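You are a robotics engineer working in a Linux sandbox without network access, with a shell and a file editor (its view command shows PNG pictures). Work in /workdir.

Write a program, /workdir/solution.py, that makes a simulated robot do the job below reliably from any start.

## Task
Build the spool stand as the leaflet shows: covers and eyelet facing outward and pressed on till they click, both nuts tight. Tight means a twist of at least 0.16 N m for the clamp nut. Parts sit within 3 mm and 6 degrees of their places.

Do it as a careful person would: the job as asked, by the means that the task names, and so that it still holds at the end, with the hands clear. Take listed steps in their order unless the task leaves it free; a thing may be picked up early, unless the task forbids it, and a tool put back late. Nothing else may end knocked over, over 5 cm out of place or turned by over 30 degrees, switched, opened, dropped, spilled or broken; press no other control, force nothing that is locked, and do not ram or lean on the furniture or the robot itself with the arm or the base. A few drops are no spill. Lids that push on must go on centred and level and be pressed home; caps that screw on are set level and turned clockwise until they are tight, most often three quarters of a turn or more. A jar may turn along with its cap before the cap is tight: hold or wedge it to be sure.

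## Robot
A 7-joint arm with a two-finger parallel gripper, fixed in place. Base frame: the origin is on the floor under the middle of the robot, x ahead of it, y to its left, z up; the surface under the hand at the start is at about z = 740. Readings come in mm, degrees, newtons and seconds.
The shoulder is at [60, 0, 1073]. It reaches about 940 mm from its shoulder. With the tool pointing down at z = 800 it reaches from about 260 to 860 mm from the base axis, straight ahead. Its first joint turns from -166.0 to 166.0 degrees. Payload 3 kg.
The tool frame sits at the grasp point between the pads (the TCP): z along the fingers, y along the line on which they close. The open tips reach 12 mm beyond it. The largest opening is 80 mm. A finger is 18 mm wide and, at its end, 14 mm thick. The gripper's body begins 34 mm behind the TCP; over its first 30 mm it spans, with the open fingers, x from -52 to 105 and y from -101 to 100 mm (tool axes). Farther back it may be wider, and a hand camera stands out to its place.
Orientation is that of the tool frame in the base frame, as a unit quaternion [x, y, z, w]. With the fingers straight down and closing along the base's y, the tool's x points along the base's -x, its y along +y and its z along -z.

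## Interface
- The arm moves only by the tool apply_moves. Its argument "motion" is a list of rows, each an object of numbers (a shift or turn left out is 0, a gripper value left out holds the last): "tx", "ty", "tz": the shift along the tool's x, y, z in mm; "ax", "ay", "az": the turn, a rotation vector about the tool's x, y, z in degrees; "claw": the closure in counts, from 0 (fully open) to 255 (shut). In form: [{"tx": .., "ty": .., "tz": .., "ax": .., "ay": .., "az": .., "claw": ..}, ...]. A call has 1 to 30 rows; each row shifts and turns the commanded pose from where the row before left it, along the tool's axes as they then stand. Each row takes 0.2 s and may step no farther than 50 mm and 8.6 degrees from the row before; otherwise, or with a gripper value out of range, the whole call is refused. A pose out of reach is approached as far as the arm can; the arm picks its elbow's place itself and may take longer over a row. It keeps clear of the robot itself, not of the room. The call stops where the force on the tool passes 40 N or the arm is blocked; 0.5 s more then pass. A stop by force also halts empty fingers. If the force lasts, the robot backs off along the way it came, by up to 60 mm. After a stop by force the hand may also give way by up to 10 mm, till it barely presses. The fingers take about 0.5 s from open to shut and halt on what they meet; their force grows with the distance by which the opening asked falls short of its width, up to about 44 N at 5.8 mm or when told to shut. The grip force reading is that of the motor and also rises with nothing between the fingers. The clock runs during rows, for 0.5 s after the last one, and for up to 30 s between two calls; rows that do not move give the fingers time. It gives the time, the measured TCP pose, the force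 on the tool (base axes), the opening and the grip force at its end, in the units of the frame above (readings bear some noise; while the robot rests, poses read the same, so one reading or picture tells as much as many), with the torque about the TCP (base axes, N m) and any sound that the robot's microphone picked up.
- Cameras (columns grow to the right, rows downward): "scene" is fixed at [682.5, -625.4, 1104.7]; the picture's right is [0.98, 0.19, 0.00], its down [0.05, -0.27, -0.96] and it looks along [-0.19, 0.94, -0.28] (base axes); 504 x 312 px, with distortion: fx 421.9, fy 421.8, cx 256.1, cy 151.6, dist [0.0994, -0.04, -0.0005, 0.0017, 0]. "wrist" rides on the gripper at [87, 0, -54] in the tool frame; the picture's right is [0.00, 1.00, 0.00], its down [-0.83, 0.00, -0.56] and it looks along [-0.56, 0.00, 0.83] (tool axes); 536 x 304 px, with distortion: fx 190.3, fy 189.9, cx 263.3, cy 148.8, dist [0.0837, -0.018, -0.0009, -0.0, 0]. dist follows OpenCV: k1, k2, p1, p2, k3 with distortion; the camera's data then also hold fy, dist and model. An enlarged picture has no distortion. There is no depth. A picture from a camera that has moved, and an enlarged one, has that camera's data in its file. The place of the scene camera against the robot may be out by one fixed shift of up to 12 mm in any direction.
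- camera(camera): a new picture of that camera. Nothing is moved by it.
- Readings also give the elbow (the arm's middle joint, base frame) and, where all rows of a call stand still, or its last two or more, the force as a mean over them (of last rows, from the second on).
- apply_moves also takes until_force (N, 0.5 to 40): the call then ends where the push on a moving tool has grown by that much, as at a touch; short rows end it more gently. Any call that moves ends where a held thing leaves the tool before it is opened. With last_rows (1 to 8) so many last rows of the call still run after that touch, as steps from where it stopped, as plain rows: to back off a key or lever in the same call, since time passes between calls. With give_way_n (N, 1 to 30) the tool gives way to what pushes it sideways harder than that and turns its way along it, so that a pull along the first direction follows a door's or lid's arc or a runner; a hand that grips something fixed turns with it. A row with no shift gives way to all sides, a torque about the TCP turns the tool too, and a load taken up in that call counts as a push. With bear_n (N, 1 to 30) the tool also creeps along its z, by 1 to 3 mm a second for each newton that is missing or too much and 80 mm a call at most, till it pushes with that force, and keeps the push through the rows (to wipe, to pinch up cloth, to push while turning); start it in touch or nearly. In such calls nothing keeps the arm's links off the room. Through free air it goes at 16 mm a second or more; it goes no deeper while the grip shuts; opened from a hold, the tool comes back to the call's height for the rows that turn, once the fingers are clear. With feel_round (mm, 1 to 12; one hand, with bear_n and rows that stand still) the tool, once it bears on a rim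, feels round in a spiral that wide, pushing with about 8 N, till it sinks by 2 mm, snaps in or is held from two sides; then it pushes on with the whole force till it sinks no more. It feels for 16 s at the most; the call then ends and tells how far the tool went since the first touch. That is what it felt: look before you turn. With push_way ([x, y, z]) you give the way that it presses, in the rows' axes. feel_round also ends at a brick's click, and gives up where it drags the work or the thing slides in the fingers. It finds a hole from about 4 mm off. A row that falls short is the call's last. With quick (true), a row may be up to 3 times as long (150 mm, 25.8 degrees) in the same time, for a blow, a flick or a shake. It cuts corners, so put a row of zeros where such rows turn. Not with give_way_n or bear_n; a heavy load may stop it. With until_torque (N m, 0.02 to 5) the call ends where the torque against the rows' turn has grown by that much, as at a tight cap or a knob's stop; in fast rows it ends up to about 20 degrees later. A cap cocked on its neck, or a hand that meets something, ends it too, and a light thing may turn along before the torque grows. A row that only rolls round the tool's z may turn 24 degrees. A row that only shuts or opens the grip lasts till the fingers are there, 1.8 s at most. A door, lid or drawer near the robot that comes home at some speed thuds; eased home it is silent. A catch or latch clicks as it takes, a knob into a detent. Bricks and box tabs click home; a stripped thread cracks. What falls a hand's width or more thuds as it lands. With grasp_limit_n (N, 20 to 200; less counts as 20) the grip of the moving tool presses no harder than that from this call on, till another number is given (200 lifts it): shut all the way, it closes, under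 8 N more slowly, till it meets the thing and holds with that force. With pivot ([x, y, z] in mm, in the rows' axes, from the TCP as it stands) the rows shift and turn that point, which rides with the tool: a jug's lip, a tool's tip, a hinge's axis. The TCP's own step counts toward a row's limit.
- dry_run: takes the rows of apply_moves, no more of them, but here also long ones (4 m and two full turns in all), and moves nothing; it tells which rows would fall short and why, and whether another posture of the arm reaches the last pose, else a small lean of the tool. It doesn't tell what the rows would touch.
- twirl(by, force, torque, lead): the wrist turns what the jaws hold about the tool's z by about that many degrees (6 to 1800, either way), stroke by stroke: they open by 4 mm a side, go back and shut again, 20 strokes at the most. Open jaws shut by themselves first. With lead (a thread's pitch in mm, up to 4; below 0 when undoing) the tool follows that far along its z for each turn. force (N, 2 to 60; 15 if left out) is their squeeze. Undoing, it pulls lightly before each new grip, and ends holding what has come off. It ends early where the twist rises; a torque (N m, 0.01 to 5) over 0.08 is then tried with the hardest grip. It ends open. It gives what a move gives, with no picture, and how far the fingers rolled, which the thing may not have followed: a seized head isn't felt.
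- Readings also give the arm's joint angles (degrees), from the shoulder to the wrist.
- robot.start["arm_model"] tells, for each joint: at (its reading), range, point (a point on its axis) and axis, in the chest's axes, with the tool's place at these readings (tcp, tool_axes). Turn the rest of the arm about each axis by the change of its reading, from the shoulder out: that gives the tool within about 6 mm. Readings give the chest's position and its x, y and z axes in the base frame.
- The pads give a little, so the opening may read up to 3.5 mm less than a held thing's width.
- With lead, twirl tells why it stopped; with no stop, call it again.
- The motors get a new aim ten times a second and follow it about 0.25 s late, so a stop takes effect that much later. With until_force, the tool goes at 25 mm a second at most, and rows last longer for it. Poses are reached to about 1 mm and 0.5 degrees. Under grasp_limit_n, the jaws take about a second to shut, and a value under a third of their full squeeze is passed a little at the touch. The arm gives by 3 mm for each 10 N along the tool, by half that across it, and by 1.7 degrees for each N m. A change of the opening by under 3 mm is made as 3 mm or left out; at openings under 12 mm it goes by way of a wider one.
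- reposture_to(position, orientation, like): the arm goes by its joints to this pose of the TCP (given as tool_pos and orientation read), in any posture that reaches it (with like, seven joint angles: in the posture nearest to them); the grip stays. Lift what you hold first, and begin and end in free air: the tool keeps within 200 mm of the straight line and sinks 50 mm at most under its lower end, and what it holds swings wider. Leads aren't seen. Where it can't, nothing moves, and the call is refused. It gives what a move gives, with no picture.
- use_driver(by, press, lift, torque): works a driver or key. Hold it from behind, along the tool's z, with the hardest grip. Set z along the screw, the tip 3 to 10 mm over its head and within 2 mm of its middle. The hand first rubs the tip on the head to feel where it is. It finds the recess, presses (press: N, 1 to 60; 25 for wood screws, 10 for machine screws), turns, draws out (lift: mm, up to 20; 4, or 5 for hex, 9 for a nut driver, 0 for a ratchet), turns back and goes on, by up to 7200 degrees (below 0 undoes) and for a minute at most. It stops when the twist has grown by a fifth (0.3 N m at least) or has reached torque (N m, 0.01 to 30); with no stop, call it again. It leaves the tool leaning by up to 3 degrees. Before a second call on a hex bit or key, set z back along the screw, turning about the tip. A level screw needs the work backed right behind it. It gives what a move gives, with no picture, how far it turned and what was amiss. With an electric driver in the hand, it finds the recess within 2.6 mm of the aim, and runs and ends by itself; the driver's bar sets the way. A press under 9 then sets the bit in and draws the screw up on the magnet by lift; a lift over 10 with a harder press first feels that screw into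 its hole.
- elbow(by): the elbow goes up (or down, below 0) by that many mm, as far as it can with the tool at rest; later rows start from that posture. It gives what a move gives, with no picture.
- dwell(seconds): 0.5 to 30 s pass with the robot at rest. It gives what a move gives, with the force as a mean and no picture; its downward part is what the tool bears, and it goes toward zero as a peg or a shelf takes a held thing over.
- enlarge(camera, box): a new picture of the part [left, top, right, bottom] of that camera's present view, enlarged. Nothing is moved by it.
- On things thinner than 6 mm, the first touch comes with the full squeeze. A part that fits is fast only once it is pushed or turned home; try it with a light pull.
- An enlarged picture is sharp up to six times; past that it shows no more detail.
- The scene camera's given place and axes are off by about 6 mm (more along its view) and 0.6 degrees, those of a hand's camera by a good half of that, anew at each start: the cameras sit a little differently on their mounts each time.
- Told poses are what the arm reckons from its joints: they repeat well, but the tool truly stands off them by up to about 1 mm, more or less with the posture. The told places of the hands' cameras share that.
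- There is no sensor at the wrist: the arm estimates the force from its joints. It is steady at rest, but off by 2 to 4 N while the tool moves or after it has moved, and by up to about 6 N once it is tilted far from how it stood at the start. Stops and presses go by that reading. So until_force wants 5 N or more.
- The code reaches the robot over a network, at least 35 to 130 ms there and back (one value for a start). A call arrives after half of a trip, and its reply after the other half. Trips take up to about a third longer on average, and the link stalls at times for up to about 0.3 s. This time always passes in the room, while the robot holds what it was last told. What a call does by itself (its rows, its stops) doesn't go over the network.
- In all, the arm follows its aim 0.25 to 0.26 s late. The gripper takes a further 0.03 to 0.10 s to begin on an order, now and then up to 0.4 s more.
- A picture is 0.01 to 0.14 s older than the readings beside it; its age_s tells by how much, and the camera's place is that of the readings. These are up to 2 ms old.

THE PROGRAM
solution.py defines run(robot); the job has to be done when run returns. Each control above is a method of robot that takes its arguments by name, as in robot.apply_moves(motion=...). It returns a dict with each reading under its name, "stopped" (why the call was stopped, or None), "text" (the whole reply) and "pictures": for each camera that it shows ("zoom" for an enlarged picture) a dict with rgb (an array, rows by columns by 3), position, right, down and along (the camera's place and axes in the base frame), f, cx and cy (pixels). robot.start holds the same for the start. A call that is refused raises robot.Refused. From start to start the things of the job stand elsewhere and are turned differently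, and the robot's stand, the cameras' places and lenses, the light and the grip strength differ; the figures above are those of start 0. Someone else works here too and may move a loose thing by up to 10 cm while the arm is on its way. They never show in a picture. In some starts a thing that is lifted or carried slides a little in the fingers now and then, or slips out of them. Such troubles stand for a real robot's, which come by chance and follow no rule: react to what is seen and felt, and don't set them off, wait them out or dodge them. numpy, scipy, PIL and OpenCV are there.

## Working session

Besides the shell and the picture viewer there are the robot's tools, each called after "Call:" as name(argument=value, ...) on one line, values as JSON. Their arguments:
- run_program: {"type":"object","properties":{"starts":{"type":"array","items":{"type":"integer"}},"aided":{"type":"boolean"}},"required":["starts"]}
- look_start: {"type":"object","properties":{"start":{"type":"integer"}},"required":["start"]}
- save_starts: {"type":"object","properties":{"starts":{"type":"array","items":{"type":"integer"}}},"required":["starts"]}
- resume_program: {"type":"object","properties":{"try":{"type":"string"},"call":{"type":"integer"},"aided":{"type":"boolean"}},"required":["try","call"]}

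Start 0 reads:
t: 0.0
tool_pos: [469.8, 121.7, 1018.7]
orientation: [0.001, 1.0, 0.001, 0.0]
ft_force: [0.0, 0.0, 0.0]
wrist_torque: [0.0, 0.0, 0.0]
opening: 79.9
grasp_force: 0.1
joint angles: [15.6, -16.9, 0.9, 145.3, 0.5, 51.6, 16.2]
elbow: [47.0, -2.0, 1399.0]
chest position: [0.0, -0.1, 1073.0]
chest axes: [[1.0, -0.0002, 0.0], [0.0002, 1.0, 0.0], [0.0, 0.0, 1.0]]
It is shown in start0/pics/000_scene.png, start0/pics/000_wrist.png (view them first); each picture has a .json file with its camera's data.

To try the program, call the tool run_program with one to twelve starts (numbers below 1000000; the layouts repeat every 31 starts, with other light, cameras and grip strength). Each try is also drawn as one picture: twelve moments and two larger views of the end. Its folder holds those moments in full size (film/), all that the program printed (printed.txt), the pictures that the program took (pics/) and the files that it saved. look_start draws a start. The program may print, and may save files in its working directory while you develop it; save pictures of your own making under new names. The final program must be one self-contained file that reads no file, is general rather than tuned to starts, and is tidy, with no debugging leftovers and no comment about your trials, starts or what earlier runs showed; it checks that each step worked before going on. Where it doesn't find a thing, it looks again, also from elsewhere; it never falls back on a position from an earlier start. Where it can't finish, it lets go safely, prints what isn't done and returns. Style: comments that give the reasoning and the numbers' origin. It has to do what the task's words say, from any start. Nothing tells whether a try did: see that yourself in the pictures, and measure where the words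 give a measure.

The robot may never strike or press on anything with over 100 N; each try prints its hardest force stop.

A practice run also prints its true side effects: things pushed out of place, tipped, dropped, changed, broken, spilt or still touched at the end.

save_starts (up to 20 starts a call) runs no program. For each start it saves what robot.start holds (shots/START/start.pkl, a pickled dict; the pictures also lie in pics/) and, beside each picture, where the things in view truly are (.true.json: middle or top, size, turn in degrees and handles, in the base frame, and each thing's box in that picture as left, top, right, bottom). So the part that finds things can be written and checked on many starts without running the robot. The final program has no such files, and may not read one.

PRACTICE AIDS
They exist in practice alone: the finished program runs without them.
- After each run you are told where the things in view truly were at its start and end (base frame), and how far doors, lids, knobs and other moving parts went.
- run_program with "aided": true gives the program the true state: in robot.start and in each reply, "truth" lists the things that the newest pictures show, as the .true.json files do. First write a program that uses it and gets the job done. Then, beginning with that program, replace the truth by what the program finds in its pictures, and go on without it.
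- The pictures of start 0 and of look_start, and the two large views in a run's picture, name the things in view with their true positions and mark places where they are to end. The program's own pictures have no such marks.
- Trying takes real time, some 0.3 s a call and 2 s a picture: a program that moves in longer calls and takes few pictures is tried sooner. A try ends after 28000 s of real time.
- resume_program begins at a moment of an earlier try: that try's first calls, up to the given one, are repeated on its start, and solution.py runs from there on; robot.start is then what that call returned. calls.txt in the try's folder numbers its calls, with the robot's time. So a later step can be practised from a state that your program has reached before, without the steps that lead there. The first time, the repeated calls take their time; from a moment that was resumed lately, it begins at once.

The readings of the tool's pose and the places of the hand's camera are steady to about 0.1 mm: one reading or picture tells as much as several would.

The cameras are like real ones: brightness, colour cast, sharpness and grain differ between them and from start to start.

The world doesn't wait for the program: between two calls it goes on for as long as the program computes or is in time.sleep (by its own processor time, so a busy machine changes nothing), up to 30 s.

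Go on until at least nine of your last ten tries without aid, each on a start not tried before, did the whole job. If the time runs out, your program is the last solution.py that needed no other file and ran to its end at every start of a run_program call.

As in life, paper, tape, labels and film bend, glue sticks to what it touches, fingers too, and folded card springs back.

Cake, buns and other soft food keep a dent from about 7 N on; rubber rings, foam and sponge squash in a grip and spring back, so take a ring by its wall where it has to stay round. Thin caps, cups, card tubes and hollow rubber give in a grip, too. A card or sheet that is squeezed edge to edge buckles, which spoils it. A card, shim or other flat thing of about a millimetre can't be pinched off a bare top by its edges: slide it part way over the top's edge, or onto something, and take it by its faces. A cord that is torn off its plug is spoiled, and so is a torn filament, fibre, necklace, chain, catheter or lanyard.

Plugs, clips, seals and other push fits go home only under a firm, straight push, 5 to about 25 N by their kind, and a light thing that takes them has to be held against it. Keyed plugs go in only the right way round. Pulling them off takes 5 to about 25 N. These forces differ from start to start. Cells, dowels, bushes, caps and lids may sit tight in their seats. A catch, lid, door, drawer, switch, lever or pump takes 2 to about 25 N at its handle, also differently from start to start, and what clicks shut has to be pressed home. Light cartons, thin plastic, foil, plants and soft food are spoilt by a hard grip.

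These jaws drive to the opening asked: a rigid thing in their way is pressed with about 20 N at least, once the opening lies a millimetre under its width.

```bash
cd /workdir; ls -laR . | head -50; cat start0/pics/*.json; nproc; free -g; python3 -c "import cv2, scipy, numpy; print(cv2.__version__, scipy.__version__, numpy.__version__)"; pip list 2>/dev/null
```

```text
.:
total 16
drwxr-xr-x  4 agent agent 4096 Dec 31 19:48 .
drwxr-xr-x 22 root  root  4096 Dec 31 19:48 ..
drwxr-xr-x  2 agent agent 4096 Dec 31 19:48 pics
drwxr-xr-x  3 agent agent 4096 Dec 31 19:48 start0

./pics:
total 8
drwxr-xr-x 2 agent agent 4096 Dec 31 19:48 .
drwxr-xr-x 4 agent agent 4096 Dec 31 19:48 ..

./start0:
total 12
drwxr-xr-x 3 agent agent 4096 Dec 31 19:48 .
drwxr-xr-x 4 agent agent 4096 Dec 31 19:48 ..
drwxr-xr-x 2 agent agent 4096 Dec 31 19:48 pics

./start0/pics:
total 488
drwxr-xr-x 2 agent agent   4096 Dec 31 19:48 .
drwxr-xr-x 3 agent agent   4096 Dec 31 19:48 ..
-rw-r--r-- 1 agent agent    273 Jan  1  1970 000_scene.json
-rw-r--r-- 1 agent agent 222998 Jan  1  1970 000_scene.png
-rw-r--r-- 1 agent agent    269 Jan  1  1970 000_wrist.json
-rw-r--r-- 1 agent agent 256367 Jan  1  1970 000_wrist.png
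{"position": [682.5, -625.4, 1104.7], "right": [0.9808, 0.1949, 0.0], "down": [0.0541, -0.2722, -0.9607], "along": [-0.1873, 0.9423, -0.2775], "f": 421.9, "cx": 256.1, "cy": 151.6, "fy": 421.8, "dist": [0.0994, -0.04, -0.0005, 0.0017, 0], "model": "radial", "age_s": 0.137}{"position": [383.4, 121.8, 1072.1], "right": [0.0004, 1.0, 0.0021], "down": [0.8261, -0.0015, 0.5635], "along": [0.5635, 0.0015, -0.8261], "f": 190.3, "cx": 263.3, "cy": 148.8, "fy": 189.9, "dist": [0.0837, -0.018, -0.0009, -0.0, 0], "model": "radial", "age_s": 0.127}2
               total        used        free      shared  buff/cache   available
Mem:               3           0           3           0           0           3
Swap:              0           0           0
4.12.0 1.16.1 2.3.5
```

View /workdir/start0/pics/000_scene.png

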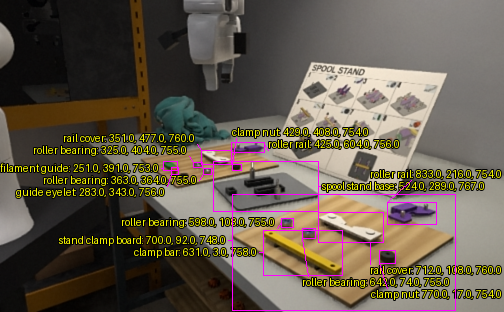

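View /workdir/start0/pics/000_wrist.png

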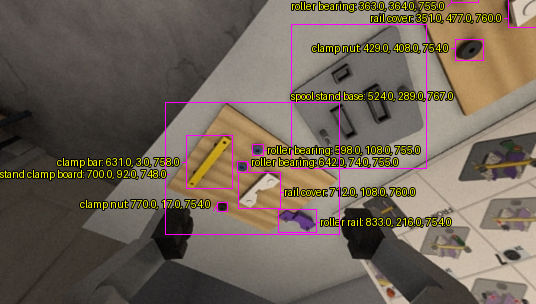

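Call:
save_starts(starts=[0,1,2,3,4,5,6,7,8,9,10,11,12,13,14,15,16,17,18,19])

```text
shots/0: start.pkl, pics/000_scene.true.json, pics/000_wrist.true.json
shots/1: start.pkl, pics/000_scene.true.json, pics/000_wrist.true.json
shots/2: start.pkl, pics/000_scene.true.json, pics/000_wrist.true.json
shots/3: start.pkl, pics/000_scene.true.json, pics/000_wrist.true.json
shots/4: start.pkl, pics/000_scene.true.json, pics/000_wrist.true.json
shots/5: start.pkl, pics/000_scene.true.json, pics/000_wrist.true.json
shots/6: start.pkl, pics/000_scene.true.json, pics/000_wrist.true.json
shots/7: start.pkl, pics/000_scene.true.json, pics/000_wrist.true.json
shots/8: start.pkl, pics/000_scene.true.json, pics/000_wrist.true.json
shots/9: start.pkl, pics/000_scene.true.json, pics/000_wrist.true.json
shots/10: start.pkl, pics/000_scene.true.json, pics/000_wrist.true.json
shots/11: start.pkl, pics/000_scene.true.json, pics/000_wrist.true.json
shots/12: start.pkl, pics/000_scene.true.json, pics/000_wrist.true.json
shots/13: start.pkl, pics/000_scene.true.json, pics/000_wrist.true.json
shots/14: start.pkl, pics/000_scene.true.json, pics/000_wrist.true.json
shots/15: start.pkl, pics/000_scene.true.json, pics/000_wrist.true.json
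shots/16: start.pkl, pics/000_scene.true.json, pics/000_wrist.true.json
shots/17: start.pkl, pics/000_scene.true.json, pics/000_wrist.true.json
shots/18: start.pkl, pics/000_scene.true.json, pics/000_wrist.true.json
shots/19: start.pkl, pics/000_scene.true.json, pics/000_wrist.true.json
```

Call:
look_start(start=1)

```text
t: 0.0
tool_pos: [207.5, 397.4, 1043.3]
orientation: [0.0, 1.0, 0.0, 0.0]
ft_force: [0.0, 0.0, 0.0]
wrist_torque: [0.0, 0.0, 0.0]
opening: 80.1
grasp_force: 0.1
joint angles: [68.4, -19.5, 1.3, 143.8, 0.5, 55.8, 69.2]
elbow: [48.1, -25.0, 1397.9]
chest position: [0.2, 0.0, 1073.1]
chest axes: [[1.0, -0.0002, 0.0], [0.0002, 1.0, 0.0], [0.0, 0.0, 1.0]]
pictures: runs/002_start1/pics/000_scene.png, runs/002_start1/pics/000_wrist.png
```

```bash
cd /workdir; ls -R shots/0 runs; cat shots/0/pics/000_scene.true.json; echo; cat shots/0/pics/000_wrist.true.json; python3 -c "
import pickle
s=pickle.load(open('shots/0/start.pkl','rb'))
for k,v in s.items():
    if k=='pictures':
        for c,p in v.items(): print(c,{a:(b if a!='rgb' else b.shape) for a,b in p.items()})
    else: print(k,v)
"
```

```text
runs:
002_start1

runs/002_start1:
pics

runs/002_start1/pics:
000_scene.json
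000_scene.png
000_wrist.json
000_wrist.png

shots/0:
pics
start.pkl

shots/0/pics:
000_scene.json
000_scene.png
000_scene.true.json
000_wrist.json
000_wrist.png
000_wrist.true.json
{"time_s": 0.0, "things": [{"name": "spool stand base", "centre": [524.0, 289.0, 767.0], "size": [170.0, 200.0, 54.0], "yaw": -55.0, "tilt": 0, "foot_top_z": [740.0, 794.0], "box": [213, 161, 318, 211]}, {"name": "roller rail", "centre": [425.0, 604.0, 756.0], "size": [114.0, 48.0, 18.0], "yaw": 61.0, "tilt": 7, "foot_top_z": [740.0, 772.0], "box": [231, 142, 264, 152]}, {"name": "roller bearing", "centre": [363.0, 364.0, 755.0], "size": [22.0, 22.0, 7.0], "yaw": -46.0, "tilt": 0, "foot_top_z": [752.0, 759.0], "box": [203, 168, 211, 174]}, {"name": "roller bearing", "centre": [325.0, 404.0, 755.0], "size": [22.0, 22.0, 7.0], "yaw": -46.0, "tilt": 0, "foot_top_z": [752.0, 759.0], "box": [193, 162, 202, 167]}, {"name": "roller rail", "centre": [833.0, 216.0, 754.0], "size": [114.0, 48.0, 18.0], "yaw": -130.0, "tilt": 5, "foot_top_z": [740.0, 769.0], "box": [387, 202, 436, 224]}, {"name": "roller bearing", "centre": [598.0, 108.0, 755.0], "size": [22.0, 22.0, 7.0], "yaw": -38.0, "tilt": 0, "foot_top_z": [752.0, 759.0], "box": [281, 218, 293, 227]}, {"name": "roller bearing", "centre": [642.0, 74.0, 755.0], "size": [22.0, 22.0, 7.0], "yaw": -38.0, "tilt": 0, "foot_top_z": [752.0, 759.0], "box": [302, 228, 315, 238]}, {"name": "clamp bar", "centre": [631.0, 3.0, 758.0], "size": [158.0, 16.0, 8.0], "yaw": -38.0, "tilt": 0, "foot_top_z": [754.0, 762.0], "box": [263, 230, 342, 275]}, {"name": "filament guide", "centre": [251.0, 391.0, 753.0], "size": [24.0, 57.0, 10.0], "yaw": 44.0, "tilt": 0, "foot_top_z": [748.0, 758.0], "box": [163, 161, 177, 170]}, {"name": "rail cover", "centre": [351.0, 477.0, 760.0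], "size": [114.0, 36.0, 8.0], "yaw": -46.0, "tilt": 0, "foot_top_z": [756.0, 764.0], "box": [201, 150, 231, 164]}, {"name": "clamp nut", "centre": [429.0, 408.0, 754.0], "size": [24.0, 24.0, 13.0], "yaw": -157.0, "tilt": 0, "foot_top_z": [748.0, 761.0], "box": [232, 164, 241, 170]}, {"name": "rail cover", "centre": [712.0, 108.0, 760.0], "size": [114.0, 36.0, 8.0], "yaw": -38.0, "tilt": 0, "foot_top_z": [756.0, 764.0], "box": [318, 212, 383, 242]}, {"name": "clamp nut", "centre": [770.0, 17.0, 754.0], "size": [24.0, 24.0, 13.0], "yaw": 28.0, "tilt": 0, "foot_top_z": [748.0, 761.0], "box": [379, 250, 395, 263]}, {"name": "guide eyelet", "centre": [283.0, 343.0, 756.0], "size": [16.0, 16.0, 16.0], "yaw": 71.0, "tilt": 0, "foot_top_z": [748.0, 764.0], "box": [171, 167, 178, 174]}, {"name": "stand clamp board", "centre": [700.0, 92.0, 748.0], "size": [260.0, 300.0, 17.0], "yaw": -38.0, "tilt": 0, "foot_top_z": [740.0, 757.0], "box": [232, 194, 455, 310]}]}
{"time_s": 0.0, "things": [{"name": "spool stand base", "centre": [524.0, 289.0, 767.0], "size": [170.0, 200.0, 54.0], "yaw": -55.0, "tilt": 0, "foot_top_z": [740.0, 794.0], "box": [291, 24, 426, 168]}, {"name": "roller rail", "centre": [425.0, 604.0, 756.0], "size": [114.0, 48.0, 18.0], "yaw": 61.0, "tilt": 7, "foot_top_z": [740.0, 772.0]}, {"name": "roller bearing", "centre": [363.0, 364.0, 755.0], "size": [22.0, 22.0, 7.0], "yaw": -46.0, "tilt": 0, "foot_top_z": [752.0, 759.0], "box": [451, -15, 478, 2]}, {"name": "roller bearing", "centre": [325.0, 404.0, 755.0], "size": [22.0, 22.0, 7.0], "yaw": -46.0, "tilt": 0, "foot_top_z": [752.0, 759.0]}, {"name": "roller rail", "centre": [833.0, 216.0, 754.0], "size": [114.0, 48.0, 18.0], "yaw": -130.0, "tilt": 5, "foot_top_z": [740.0, 769.0], "box": [278, 209, 316, 232]}, {"name":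 "roller bearing", "centre": [598.0, 108.0, 755.0], "size": [22.0, 22.0, 7.0], "yaw": -38.0, "tilt": 0, "foot_top_z": [752.0, 759.0], "box": [252, 144, 263, 155]}, {"name": "roller bearing", "centre": [642.0, 74.0, 755.0], "size": [22.0, 22.0, 7.0], "yaw": -38.0, "tilt": 0, "foot_top_z": [752.0, 759.0], "box": [237, 161, 247, 172]}, {"name": "clamp bar", "centre": [631.0, 3.0, 758.0], "size": [158.0, 16.0, 8.0], "yaw": -38.0, "tilt": 0, "foot_top_z": [754.0, 762.0], "box": [186, 135, 232, 188]}, {"name": "filament guide", "centre": [251.0, 391.0, 753.0], "size": [24.0, 57.0, 10.0], "yaw": 44.0, "tilt": 0, "foot_top_z": [748.0, 758.0]}, {"name": "rail cover", "centre": [351.0, 477.0, 760.0], "size": [114.0, 36.0, 8.0], "yaw": -46.0, "tilt": 0, "foot_top_z": [756.0, 764.0], "box": [508, -16, 552, 27]}, {"name": "clamp nut", "centre": [429.0, 408.0, 754.0], "size": [24.0, 24.0, 13.0], "yaw": -157.0, "tilt": 0, "foot_top_z": [748.0, 761.0], "box": [455, 39, 483, 60]}, {"name": "rail cover", "centre": [712.0, 108.0, 760.0], "size": [114.0, 36.0, 8.0], "yaw": -38.0, "tilt": 0, "foot_top_z": [756.0, 764.0], "box": [238, 172, 280, 208]}, {"name": "clamp nut", "centre": [770.0, 17.0, 754.0], "size": [24.0, 24.0, 13.0], "yaw": 28.0, "tilt": 0, "foot_top_z": [748.0, 761.0], "box": [217, 202, 227, 211]}, {"name": "guide eyelet", "centre": [283.0, 343.0, 756.0], "size": [16.0, 16.0, 16.0], "yaw": 71.0, "tilt": 0, "foot_top_z": [748.0, 764.0]}, {"name": "stand clamp board", "centre": [700.0, 92.0, 748.0], "size": [260.0, 300.0, 17.0], "yaw": -38.0, "tilt": 0, "foot_top_z": [740.0, 757.0], "box": [165, 102, 339, 234]}]}stopped None
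text t: 0.0
tool_pos: [469.8, 121.7, 1018.7]
orientation: [0.001, 1.0, 0.001, 0.0]
ft_force: [0.0, 0.0, 0.0]
wrist_torque: [0.0, 0.0, 0.0]
opening: 79.9
grasp_force: 0.1
joint angles: [15.6, -16.9, 0.9, 145.3, 0.5, 51.6, 16.2]
elbow: [47.0, -2.0, 1399.0]
chest position: [0.0, -0.1, 1073.0]
chest axes: [[1.0, -0.0002, 0.0], [0.0002, 1.0, 0.0], [0.0, 0.0, 1.0]]
t 0.0
tool_pos [469.8, 121.7, 1018.7]
orientation [0.001, 1.0, 0.001, 0.0]
ft_force [0.0, 0.0, 0.0]
wrist_torque [0.0, 0.0, 0.0]
opening 79.9
grasp_force 0.1
joint angles [15.6, -16.9, 0.9, 145.3, 0.5, 51.6, 16.2]
elbow [47.0, -2.0, 1399.0]
chest position [0.0, -0.1, 1073.0]
chest axes [[1.0, -0.0002, 0.0], [0.0002, 1.0, 0.0], [0.0, 0.0, 1.0]]
scene {'position': array([ 682.5, -625.4, 1104.7]), 'right': array([0.9808, 0.1949, 0.    ]), 'down': array([ 0.0541, -0.2722, -0.9607]), 'along': array([-0.1873,  0.9423, -0.2775]), 'f': 421.9, 'cx': 256.1, 'cy': 151.6, 'fy': 421.8, 'dist': array([ 0.0994, -0.04  , -0.0005,  0.0017,  0.    ]), 'model': 'radial', 'age_s': 0.137, 'rgb': (312, 504, 3)}
wrist {'position': array([ 383.4,  121.8, 1072.1]), 'right': array([4.0e-04, 1.0e+00, 2.1e-03]), 'down': array([ 0.8261, -0.0015,  0.5635]), 'along': array([ 0.5635,  0.0015, -0.8261]), 'f': 190.3, 'cx': 263.3, 'cy': 148.8, 'fy': 189.9, 'dist': array([ 0.0837, -0.018 , -0.0009, -0.    ,  0.    ]), 'model': 'radial', 'age_s': 0.127, 'rgb': (304, 536, 3)}
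arm_model {'at': [15.57, -16.93, 0.91, 145.28, 0.5, 51.58, 16.19], 'range': [[-164.0, 164.0], [-99.0, 99.0], [-164.0, 164.0], [6.0, 174.0], [-164.0, 164.0], [-33.0, 179.0], [-209.0, 119.0]], 'point': [[60.0, 0.0, 0.0], [60.0, 0.0, 0.0], [-28.7, -24.7, 302.3], [47.0, -2.3, 326.3], [385.2, 96.7, 152.8], [385.2, 96.7, 152.8], [469.8, 121.4, 45.9]], 'axis': [[0.0, 0.0, 1.0], [-0.2684, 0.9633, 0.0], [-0.2806, -0.0782, 0.9566], [-0.283, 0.9591, -0.0046], [0.753, 0.2192, -0.6204], [-0.2778, 0.9606, 0.0022], [0.0006, 0.0025, -1.0]], 'slides': [False, False, False, False, False, False, False], 'tcp': [469.8, 121.6, -54.1], 'tool_axes': [[-1.0, 0.001, -0.0006], [0.001, 1.0, 0.0025], [0.0006, 0.0025, -1.0]]}
```

View /workdir/runs/002_start1/pics/000_scene.png

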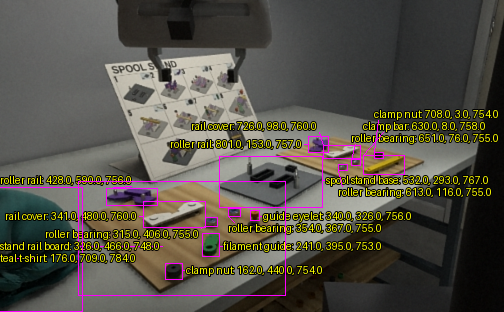

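```bash
cd /workdir; python3 -c "
import pickle, json, numpy as np
from PIL import Image
for cam in ['scene','wrist']:
    ims=[pickle.load(open(f'shots/{i}/start.pkl','rb'))['pictures'][cam]['rgb'] for i in range(20)]
    rows=[np.hstack(ims[r*4:r*4+4]) for r in range(5)]
    Image.fromarray(np.vstack(rows)).save(f'pics/m_{cam}.png')
for i in range(20):
    s=pickle.load(open(f'shots/{i}/start.pkl','rb'))
    print(i,s['tool_pos'],s['orientation'],s['pictures']['scene']['position'],s['chest position'])
    T={}
    for c in ['scene','wrist']:
        for t in json.load(open(f'shots/{i}/pics/000_{c}.true.json'))['things']:
            T[(t['name'],tuple(t['centre']))]=t
    print('   ',[(k[0],k[1],t['yaw']) for k,t in T.items() if 'base' in k[0] or 'board' in k[0] or not any(w in k[0] for w in ['roller','clamp','guide','cover'])], len(T))
"
cat > solution.py <<'E'
import numpy as np
def run(robot):
    robot.enlarge(camera="scene", box=[285,55,455,190])
    for b in ([300,70,385,125],[365,75,450,130],[285,105,370,160],[350,115,435,185],[210,155,320,215],[160,135,270,185],[255,205,355,280],[315,195,445,270]):
        r=robot.enlarge(camera="scene", box=b)
    print(r['text']); print({k:(v if k!='rgb' else v.shape) for k,v in r['pictures']['zoom'].items()})
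    print(dir(robot))
E
```

```text
0 [469.8, 121.7, 1018.7] [0.001, 1.0, 0.001, 0.0] [ 682.5 -625.4 1104.7] [0.0, -0.1, 1073.0]
    [('spool stand base', (524.0, 289.0, 767.0), -55.0), ('stand clamp board', (700.0, 92.0, 748.0), -38.0)] 15
1 [207.5, 397.4, 1043.3] [0.0, 1.0, 0.0, 0.0] [-347.7  294.6 1116.7] [0.2, 0.0, 1073.1]Traceback (most recent call last):
  File "<string>", line 15, in <module>
    print('   ',[(k[0],k[1],t['yaw']) for k,t in T.items() if 'base' in k[0] or 'board' in k[0] or not any(w in k[0] for w in ['roller','clamp','guide','cover'])], len(T))
                            ~^^^^^^^
KeyError: 'yaw'
```

Call:
run_program(starts=[0])

```text
start 0: the program ran to its end; ended at 1 s after 9 calls; force stops 0; side effects: none; picture: runs/003_start0/film.png
truly, at the start (base frame, mm): spool stand base middle [524.0, 289.0, 767.0], turned -55.0 degrees; roller rail middle [425.0, 604.0, 756.0], turned 61.0 degrees; roller bearing middle [363.0, 364.0, 755.0], turned -46.0 degrees; roller bearing middle [325.0, 404.0, 755.0], turned -46.0 degrees; roller rail middle [833.0, 216.0, 754.0], turned -130.0 degrees; roller bearing middle [598.0, 108.0, 755.0], turned -38.0 degrees; roller bearing middle [642.0, 74.0, 755.0], turned -38.0 degrees; clamp bar middle [631.0, 3.0, 758.0], turned -38.0 degrees; filament guide middle [251.0, 391.0, 753.0], turned 44.0 degrees; rail cover middle [351.0, 477.0, 760.0], turned -46.0 degrees; clamp nut middle [429.0, 408.0, 754.0], turned -157.0 degrees; rail cover middle [712.0, 108.0, 760.0], turned -38.0 degrees; clamp nut middle [770.0, 17.0, 754.0], turned 28.0 degrees; guide eyelet middle [283.0, 343.0, 756.0], turned 71.0 degrees; stand clamp board middle [700.0, 92.0, 748.0], turned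 -38.0 degrees
truly, at the end (base frame, mm): spool stand base middle [524.0, 289.0, 767.0], turned -55.0 degrees; roller rail middle [425.0, 604.0, 756.0], turned 61.0 degrees; roller bearing middle [363.0, 364.0, 755.0], turned -46.0 degrees; roller bearing middle [325.0, 404.0, 755.0], turned -46.0 degrees; roller rail middle [833.0, 216.0, 754.0], turned -130.0 degrees; roller bearing middle [598.0, 108.0, 755.0], turned -38.0 degrees; roller bearing middle [642.0, 74.0, 755.0], turned -38.0 degrees; clamp bar middle [631.0, 3.0, 758.0], turned -38.0 degrees; filament guide middle [251.0, 391.0, 753.0], turned 44.0 degrees; rail cover middle [351.0, 477.0, 760.0], turned -46.0 degrees; clamp nut middle [429.0, 408.0, 754.0], turned -157.0 degrees; rail cover middle [712.0, 108.0, 760.0], turned -38.0 degrees; clamp nut middle [770.0, 17.0, 754.0], turned 28.0 degrees; guide eyelet middle [283.0, 343.0, 756.0], turned 71.0 degrees; stand clamp board middle [700.0, 92.0, 748.0], turned -38.0 degrees
3.98 times; it has an f, cx and cy of its own
{'position': array([ 682.5, -625.4, 1104.7]), 'right': array([0.9808, 0.1949, 0.    ]), 'down': array([ 0.0541, -0.2722, -0.9607]), 'along': array([-0.1873,  0.9423, -0.2775]), 'f': 1677.2, 'cx': -231.7, 'cy': -161.7, 'age_s': 0.119, 'rgb': (313, 504, 3)}
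['Refused', '__class__', '__copy__', '__deepcopy__', '__delattr__', '__dict__', '__dir__', '__doc__', '__eq__', '__firstlineno__', '__format__', '__ge__', '__getattr__', '__getattribute__', '__getstate__', '__gt__', '__hash__', '__init__', '__init_subclass__', '__le__', '__lt__', '__module__', '__ne__', '__new__', '__reduce__', '__reduce_ex__', '__repr__', '__setattr__', '__sizeof__', '__static_attributes__', '__str__', '__subclasshook__', '__weakref__', '_answer', '_n', 'start']
```

```bash
cd /workdir; ls -R runs/003_start0; cat runs/003_start0/calls.txt; python3 -c "
from PIL import Image
import glob
fs=sorted(glob.glob('runs/003_start0/pics/*zoom*.png'))
W=Image.new('RGB',(504*3,400*3))
for i,f in enumerate(fs):
    im=Image.open(f); print(f,im.size); W.paste(im,((i%3)*504,(i//3)*400))
W.save('pics/a.png')
"
```

```text
runs/003_start0:
calls.txt
film
film.png
pics
printed.txt
solution.py

runs/003_start0/film:
00_0s.png
01_0s.png
02_0s.png
03_0s.png
04_0s.png
05_0s.png
06_1s.png
07_1s.png
08_1s.png
09_1s.png
10_1s.png
11_1s.png

runs/003_start0/pics:
000_scene.json
000_scene.png
000_wrist.json
000_wrist.png
001_zoom.json
001_zoom.png
002_zoom.json
002_zoom.png
003_zoom.json
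003_zoom.png
004_zoom.json
004_zoom.png
005_zoom.json
005_zoom.png
006_zoom.json
006_zoom.png
007_zoom.json
007_zoom.png
008_zoom.json
008_zoom.png
009_zoom.json
009_zoom.png
1 0.1 s enlarge
2 0.2 s enlarge
3 0.3 s enlarge
4 0.4 s enlarge
5 0.5 s enlarge
6 0.6 s enlarge
7 0.7 s enlarge
8 0.8 s enlarge
9 0.9 s enlarge
runs/003_start0/pics/001_zoom.png (504, 313)
runs/003_start0/pics/002_zoom.png (504, 313)
runs/003_start0/pics/003_zoom.png (504, 313)
runs/003_start0/pics/004_zoom.png (504, 313)
runs/003_start0/pics/005_zoom.png (504, 313)
runs/003_start0/pics/006_zoom.png (504, 313)
runs/003_start0/pics/007_zoom.png (504, 313)
runs/003_start0/pics/008_zoom.png (504, 313)
runs/003_start0/pics/009_zoom.png (504, 313)
```

View /workdir/pics/a.png

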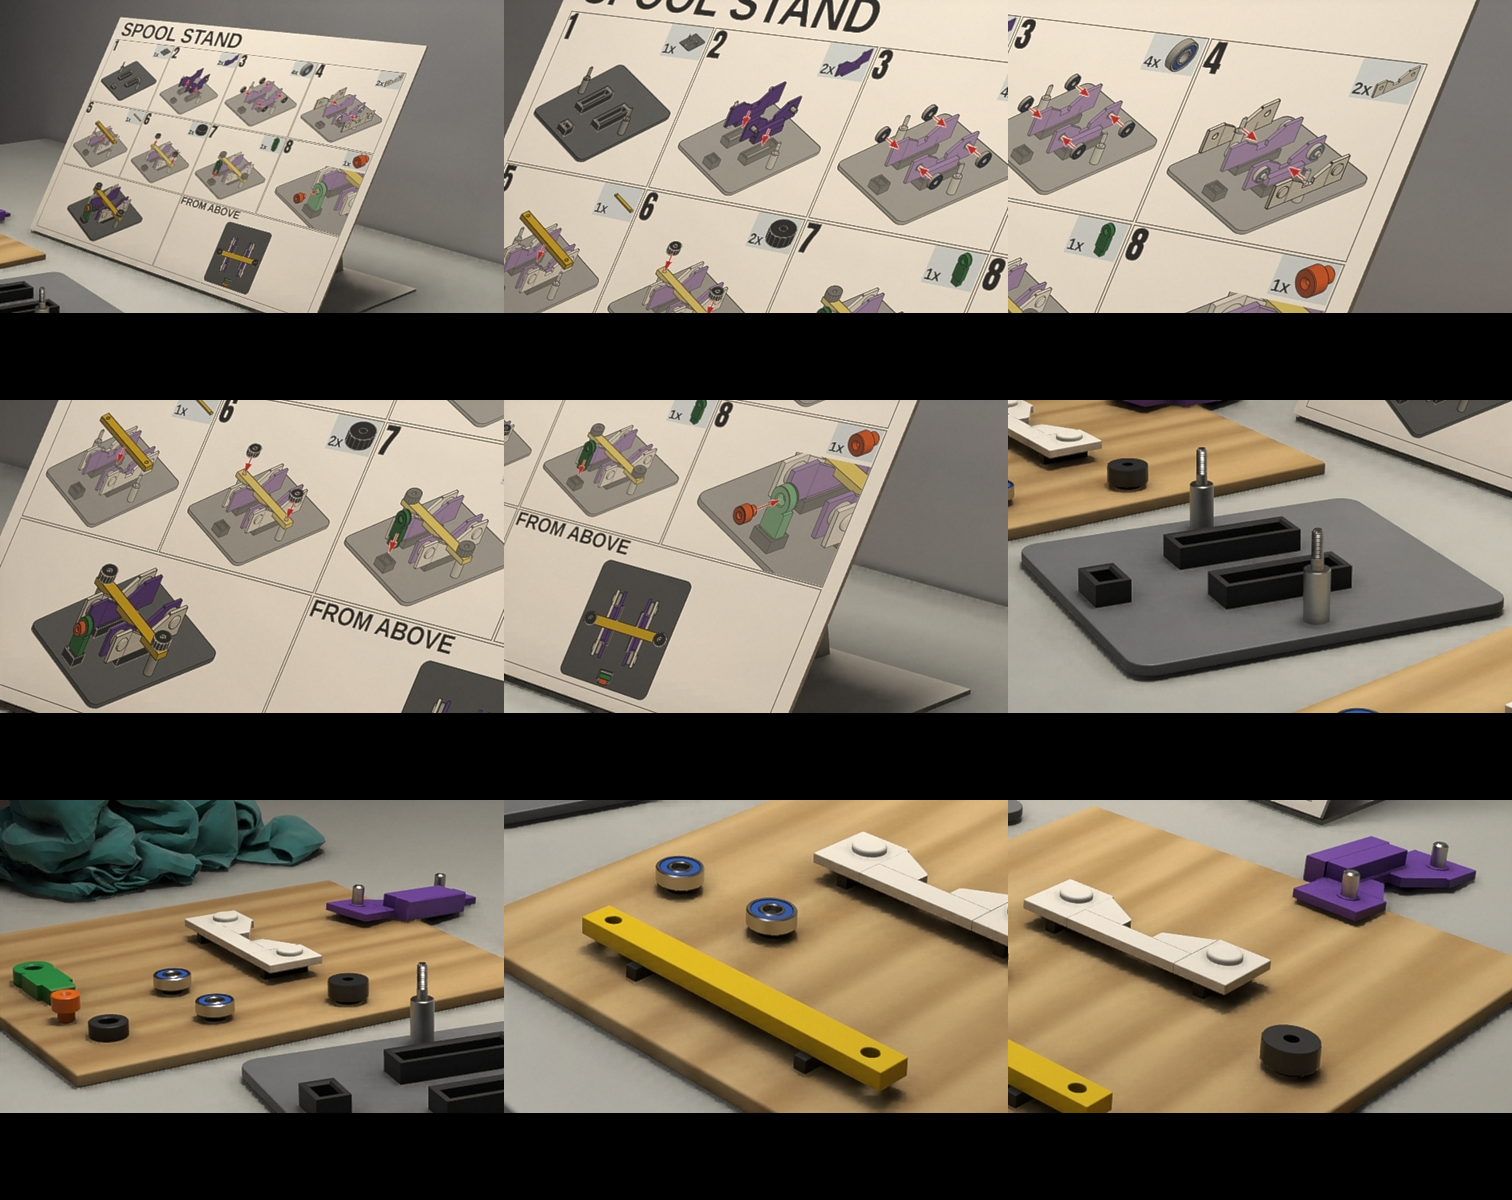

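View /workdir/pics/m_scene.png

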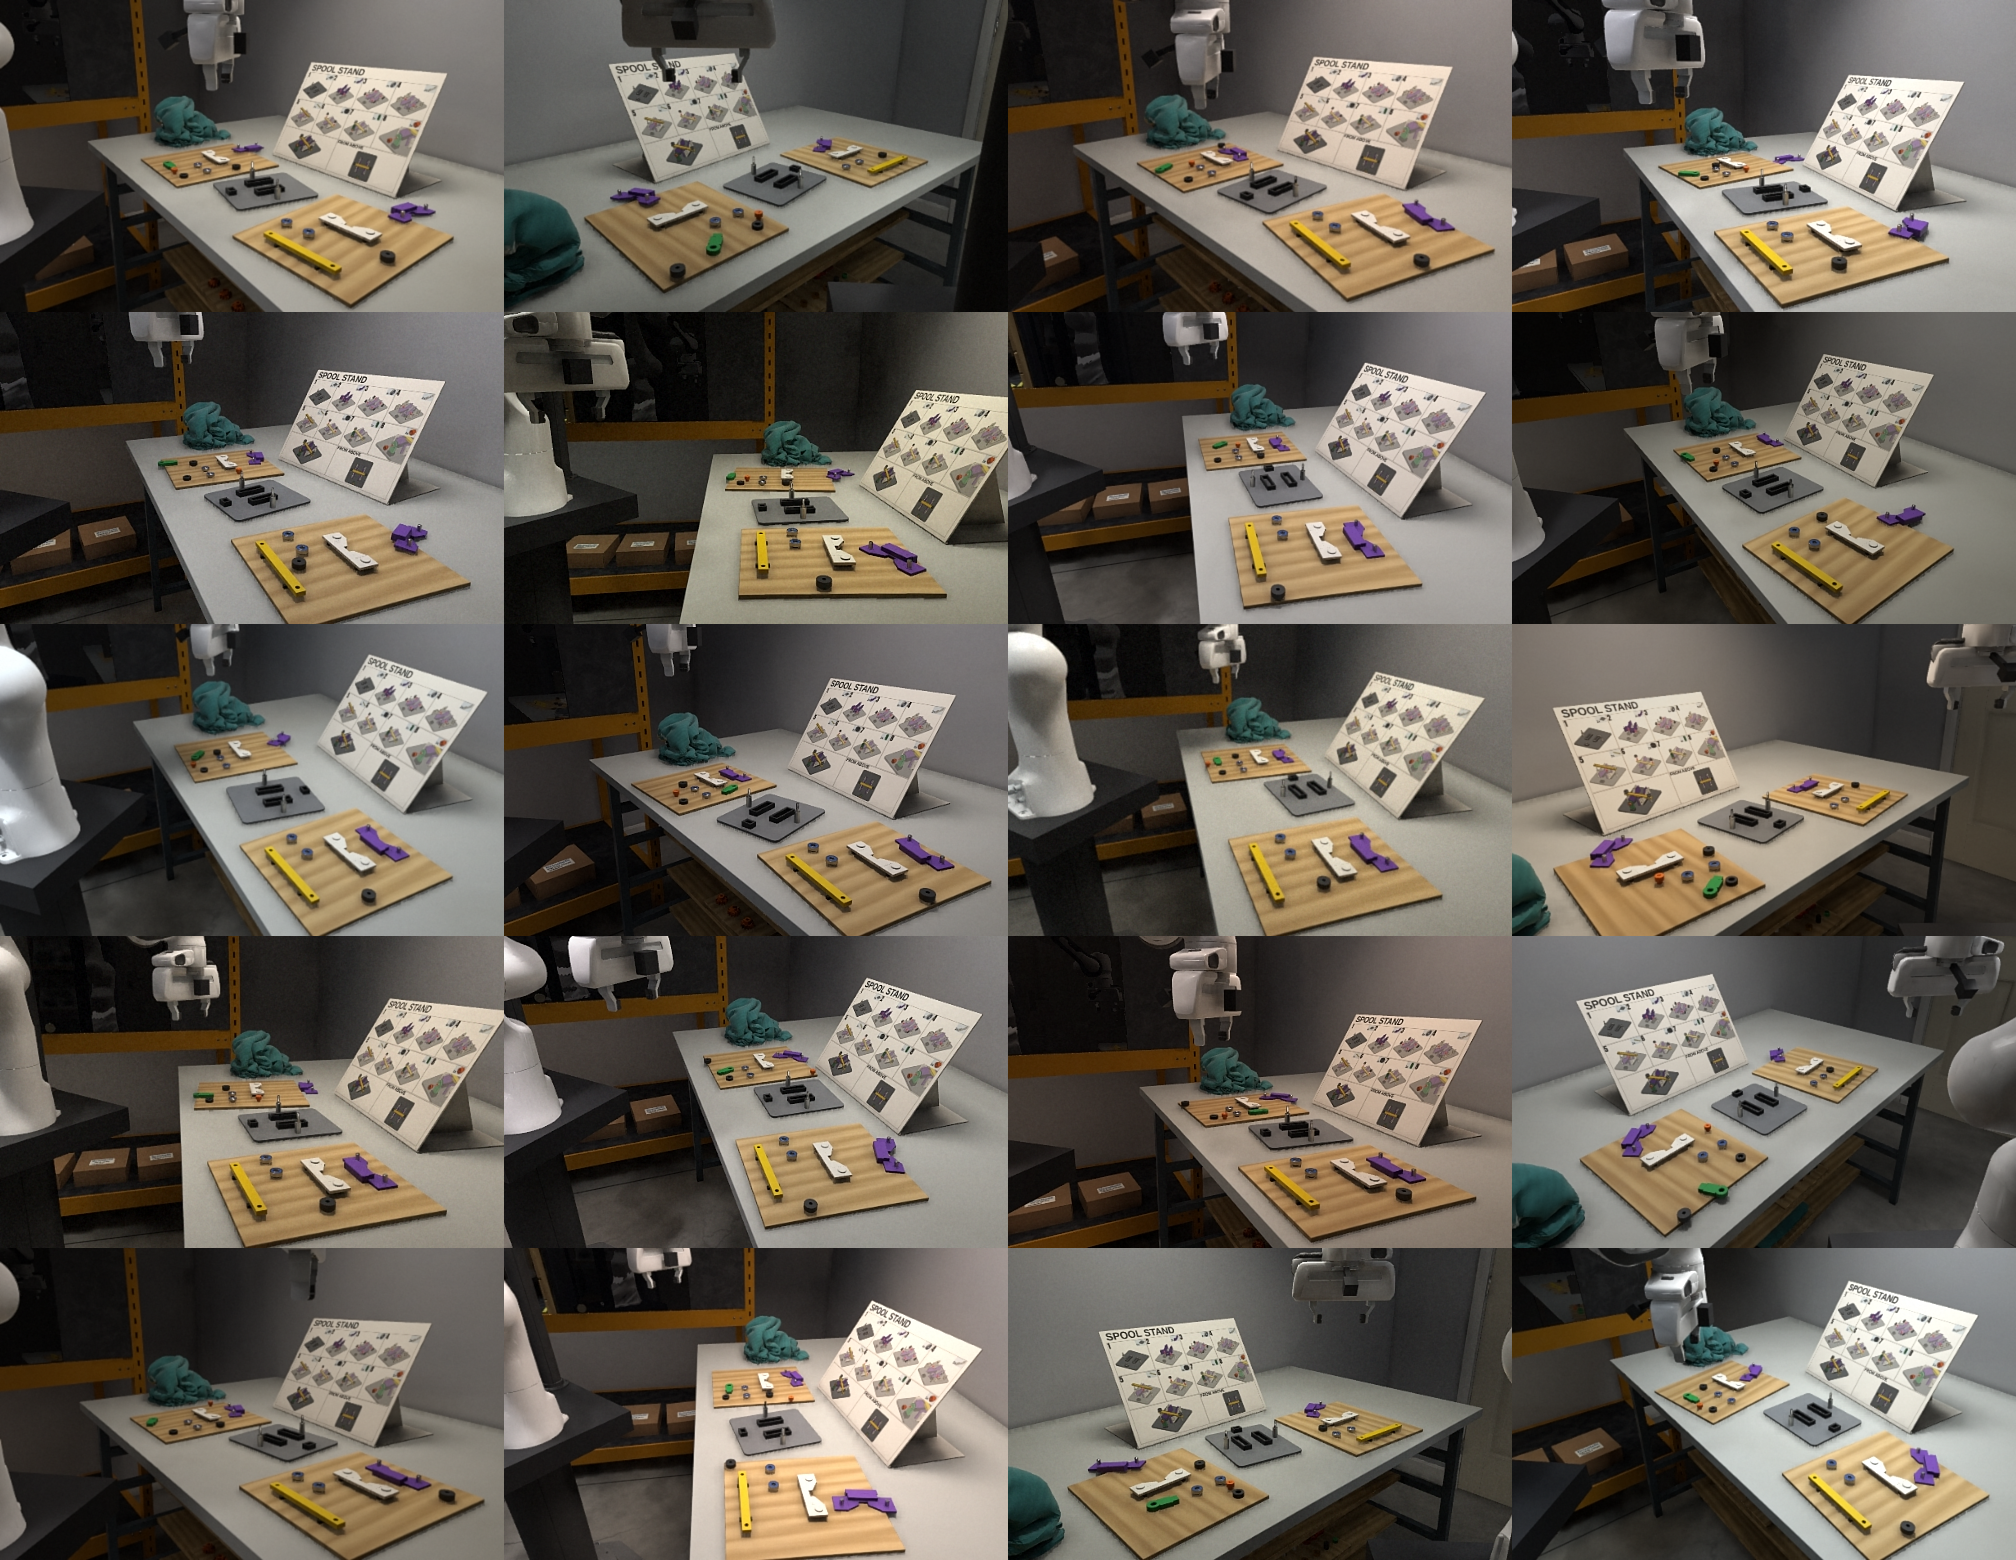

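```bash
cd /workdir; cat > lay.py <<'E'
import pickle, json, numpy as np
def truth(i):
    T={}
    for c in ['scene','wrist']:
        for t in json.load(open(f'shots/{i}/pics/000_{c}.true.json'))['things']:
            T[(t['name'],tuple(t.get('centre',t.get('top',[0]))))]=t
    return list(T.values())
if __name__=='__main__':
  for i in range(20):
    s=pickle.load(open(f'shots/{i}/start.pkl','rb'))
    print(i,s['tool_pos'],s['orientation'],s['pictures']['scene']['position'], s['joint angles'])
    print('   ','; '.join(f"{t['name'].split()[-1]} {[int(x) for x in t['centre']]} {t.get('yaw')} {t.get('tilt') or ''}" for t in truth(i) if 'bearing' not in t['name'] and 'cover' not in t['name']))
E
python3 lay.py
```

```text
0 [469.8, 121.7, 1018.7] [0.001, 1.0, 0.001, 0.0] [ 682.5 -625.4 1104.7] [15.6, -16.9, 0.9, 145.3, 0.5, 51.6, 16.2]
    base [524, 289, 767] -55.0 ; rail [425, 604, 756] 61.0 7; rail [833, 216, 754] -130.0 5; bar [631, 3, 758] -38.0 ; guide [251, 391, 753] 44.0 ; nut [429, 408, 754] -157.0 ; nut [770, 17, 754] 28.0 ; eyelet [283, 343, 756] 71.0 ; board [700, 92, 748] -38.0 
1 [207.5, 397.4, 1043.3] [0.0, 1.0, 0.0, 0.0] [-347.7  294.6 1116.7] [68.4, -19.5, 1.3, 143.8, 0.5, 55.8, 69.2]
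    base [532, 293, 767] 54.0 ; rail [428, 590, 756] 61.0 7; rail [801, 153, 757] -12.0 ; bar [630, 8, 758] -47.0 ; guide [241, 395, 753] 88.0 ; nut [162, 440, 754] 7.0 ; nut [708, 3, 754] 103.0 ; eyelet [340, 326, 756] 12.0 ; board [326, 466, 748] -45.0 ; t-shirt [176, 709, 784] None 
2 [439.3, 322.0, 983.4] [0.0, 1.0, 0.0, 0.0] [ 607.9 -413.5 1118.5] [40.2, -1.8, 0.1, 134.7, 0.0, 47.1, 40.3]
    base [548, 478, 767] -39.0 ; rail [424, 712, 757] 129.0 ; rail [846, 352, 757] -71.0 ; bar [639, 221, 758] -58.0 ; guide [264, 575, 753] 161.0 ; nut [374, 783, 754] -118.0 ; nut [797, 185, 754] -140.0 ; eyelet [328, 606, 756] 39.0 ; board [734, 280, 748] -58.0 ; board [368, 643, 748] -46.0 
3 [473.9, 11.7, 1005.3] [0.001, 1.0, 0.0, -0.001] [ 808.7 -546.9 1051.4] [0.7, -18.0, 0.9, 148.5, 0.3, 49.6, 1.5]
    base [539, 340, 767] 131.0 ; rail [471, 696, 749] -126.0 ; rail [837, 242, 754] 75.0 5; bar [616, 47, 758] -45.0 ; guide [277, 425, 753] -80.0 ; nut [309, 523, 754] -77.0 ; nut [736, 46, 754] -7.0 ; eyelet [409, 504, 756] 100.0 ; board [696, 126, 748] -45.0 
4 [422.2, 285.4, 1064.8] [0.001, 1.0, 0.0, 0.0] [ 881.8 -426.5 1109.7] [36.7, -14.4, 1.4, 135.5, 0.4, 58.9, 38.0]
    base [562, 380, 767] -36.0 ; rail [447, 661, 757] 117.0 ; rail [897, 301, 756] -101.0 7; bar [708, 107, 758] -47.0 ; guide [229, 514, 753] 122.0 ; nut [303, 535, 754] -142.0 ; nut [737, 127, 754] -147.0 ; eyelet [456, 516, 756] 2.0 ; board [372, 564, 748] -48.0 
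5 [453.3, -74.3, 998.8] [0.0, 1.0, 0.0, 0.0] [1119.5 -399.4 1060.4] [-6.8, -20.0, -3.9, 151.4, -1.8, 48.6, -9.3]
    base [569, 380, 767] -43.0 ; rail [477, 725, 754] -89.0 6; rail [850, 269, 757] 161.0 ; bar [674, 133, 758] -48.0 ; guide [252, 481, 753] -147.0 ; nut [426, 524, 754] -156.0 ; nut [814, 111, 754] 120.0 ; eyelet [313, 486, 756] 24.0 
6 [394.0, 397.9, 1046.2] [0.001, 1.0, 0.0, 0.0] [1060.4 -364.7 1181.4] [49.4, -3.3, 0.6, 126.3, 0.0, 57.0, 50.1]
    base [633, 393, 767] -131.0 ; rail [495, 629, 757] -44.0 ; rail [894, 263, 757] -48.0 ; bar [740, 122, 758] -48.0 ; guide [342, 520, 753] -7.0 ; nut [505, 508, 754] -92.0 ; nut [833, 48, 754] -117.0 ; eyelet [399, 540, 756] 25.0 ; board [428, 559, 748] -44.0 
7 [413.3, 155.3, 1043.9] [0.0, 1.0, 0.0, -0.001] [ 711.6 -514.2 1182.2] [22.4, -26.7, 1.3, 149.9, 0.7, 56.8, 23.1]
    base [503, 353, 767] -38.0 ; rail [411, 671, 757] -45.0 ; rail [808, 282, 755] 48.0 5; bar [632, 54, 758] -36.0 ; guide [221, 470, 753] 54.0 ; nut [286, 533, 754] -44.0 ; nut [642, 226, 754] 133.0 ; eyelet [322, 439, 756] 48.0 ; board [698, 144, 748] -36.0 
8 [289.9, 418.2, 1022.4] [0.001, 1.0, 0.0, 0.0] [ 714.5 -541.2 1255.2] [61.0, -8.6, 0.3, 136.0, 0.1, 52.6, 61.2]
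    base [475, 293, 767] 127.0 ; rail [392, 644, 754] 85.0 6; rail [727, 184, 757] -43.0 ; bar [584, 31, 758] -43.0 ; guide [199, 442, 753] 178.0 ; nut [245, 476, 754] 175.0 ; nut [722, 23, 754] -120.0 ; eyelet [219, 375, 756] 5.0 ; board [285, 502, 748] -49.0 ; t-shirt [141, 744, 784] None 
9 [404.6, 325.4, 1065.1] [0.0, 1.0, 0.0, 0.001] [ 715.9 -575.1 1139. ] [43.3, -12.1, 0.1, 133.2, 0.0, 58.9, 43.4]
    base [615, 302, 767] -30.0 ; rail [475, 545, 757] -42.0 ; rail [907, 165, 757] -61.0 ; bar [718, 40, 758] -52.0 ; guide [491, 427, 753] -23.0 ; nut [362, 439, 754] -21.0 ; nut [888, 23, 754] 69.0 ; eyelet [366, 371, 756] -28.0 ; board [409, 473, 748] -42.0 
10 [203.8, 515.6, 991.0] [0.0, 1.0, 0.0, 0.0] [ 892.1 -452.6 1160.5] [73.6, 3.4, 0.9, 126.9, -0.1, 49.6, 74.5]
    base [574, 336, 767] -129.0 ; rail [400, 534, 757] -45.0 ; rail [782, 145, 757] -43.0 ; bar [639, -8, 758] -43.0 ; guide [247, 391, 753] 45.0 ; nut [274, 451, 754] -45.0 ; nut [740, 14, 754] 172.0 ; eyelet [243, 348, 756] 43.0 ; board [331, 465, 748] -45.0 ; t-shirt [176, 709, 784] None 
11 [498.3, -28.7, 1017.8] [0.0, 1.0, 0.0, 0.0] [-376.1  418.6 1143.3] [-2.3, -14.7, -1.4, 143.2, -0.4, 51.4, -3.4]
    base [549, 438, 767] -37.0 ; rail [393, 715, 757] 174.0 ; rail [764, 285, 757] -41.0 ; bar [628, 126, 758] -41.0 ; guide [252, 498, 753] 76.0 ; nut [375, 519, 754] -143.0 ; nut [755, 144, 754] 164.0 ; eyelet [276, 592, 756] -56.0 ; board [701, 212, 748] -41.0 
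12 [294.7, 323.0, 981.6] [0.0, 1.0, 0.0, 0.0] [1031.8 -464.4 1076.9] [53.0, -18.2, 1.0, 152.7, 0.4, 45.5, 53.7]
    base [573, 331, 767] -41.0 ; rail [463, 638, 749] -54.0 ; rail [810, 185, 757] -39.0 ; bar [680, 22, 758] -39.0 ; guide [278, 378, 753] 124.0 ; nut [287, 467, 754] 50.0 ; nut [806, 47, 754] -41.0 ; eyelet [428, 428, 756] 52.0 ; board [355, 489, 748] -51.0 
13 [408.9, 39.6, 1064.2] [0.0, 1.0, 0.0, 0.001] [ 939.2 -487.9 1234.2] [5.8, -35.3, 0.6, 153.3, 0.5, 61.9, 6.1]
    base [596, 391, 767] -46.0 ; rail [474, 638, 757] -175.0 ; rail [861, 229, 757] -70.0 ; bar [668, 63, 758] -49.0 ; guide [346, 435, 753] -22.0 ; nut [257, 472, 754] -138.0 ; nut [776, 10, 754] -2.0 ; eyelet [586, 542, 756] -139.0 
14 [472.7, 240.0, 985.7] [0.001, 1.0, 0.0, 0.0] [ 810.6 -446.9 1052.4] [30.1, -5.3, 0.1, 138.5, 0.0, 46.8, 30.2]
    base [578, 468, 767] -52.0 ; rail [438, 762, 757] -179.0 ; rail [792, 307, 757] -46.0 ; bar [642, 162, 758] -46.0 ; guide [437, 582, 753] -47.0 ; nut [211, 586, 754] 39.0 ; nut [815, 199, 754] 24.0 ; eyelet [374, 501, 756] -94.0 ; board [723, 240, 748] -46.0 
15 [488.2, -53.9, 1015.2] [0.001, 1.0, 0.0, 0.0] [-263.7  342.4 1245.3] [-4.5, -15.8, -2.6, 144.8, -0.9, 51.0, -6.4]
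    base [569, 315, 767] 134.0 ; rail [438, 594, 757] 173.0 ; rail [888, 242, 755] 179.0 8; bar [694, 49, 758] -41.0 ; guide [265, 412, 753] 161.0 ; nut [207, 458, 754] 76.0 ; nut [750, 90, 754] 152.0 ; eyelet [464, 440, 756] 85.0 ; board [768, 133, 748] -41.0 
16 [517.4, 37.4, 1074.0] [0.0, 1.0, 0.0, 0.001] [ 566.7 -451.4 1061.6] [2.8, -15.3, 1.7, 135.0, 0.5, 60.2, 4.2]
    base [435, 471, 767] 53.0 ; rail [267, 691, 757] 113.0 ; rail [660, 295, 757] -45.0 ; bar [513, 147, 758] -45.0 ; guide [83, 540, 753] 11.0 ; nut [268, 538, 754] 136.0 ; nut [730, 224, 754] 172.0 ; eyelet [179, 742, 756] 24.0 ; board [592, 227, 748] -45.0 
17 [90.2, 448.1, 1054.0] [0.0, 1.0, 0.0, 0.0] [ 995.3 -277.6 1259.9] [73.0, -16.1, 12.7, 138.5, 4.1, 57.4, 82.9]
    base [547, 373, 767] -35.0 ; rail [421, 664, 757] 146.0 ; rail [835, 262, 757] -144.0 ; bar [654, 123, 758] -47.0 ; guide [307, 473, 753] 41.0 ; nut [434, 512, 754] -3.0 ; nut [560, 190, 754] -146.0 ; eyelet [501, 527, 756] 16.0 ; board [355, 564, 748] -45.0 
18 [466.9, 230.1, 1057.7] [0.0, 1.0, -0.001, -0.001] [-419.2  352.2 1160.8] [29.1, -12.7, 0.4, 134.9, 0.1, 57.9, 29.4]
    base [526, 421, 767] 122.0 ; rail [390, 704, 756] -94.0 7; rail [764, 248, 757] 163.0 ; bar [576, 101, 758] -51.0 ; guide [240, 565, 753] 31.0 ; nut [389, 525, 754] 71.0 ; nut [606, 239, 754] 45.0 ; eyelet [300, 450, 756] -155.0 ; board [662, 172, 748] -51.0 
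19 [391.4, 286.8, 999.0] [-0.001, 1.0, 0.0, 0.001] [ 645.5 -432.7 1278.9] [39.9, -13.2, 0.9, 144.8, 0.3, 48.2, 40.6]
    base [637, 464, 767] 45.0 ; rail [445, 697, 757] 82.0 ; rail [878, 286, 757] 85.0 ; bar [696, 154, 758] -51.0 ; guide [304, 511, 753] 55.0 ; nut [321, 575, 754] -35.0 ; nut [812, 104, 754] 124.0 ; eyelet [343, 464, 756] 30.0 ; board [375, 598, 748] -35.0 
```

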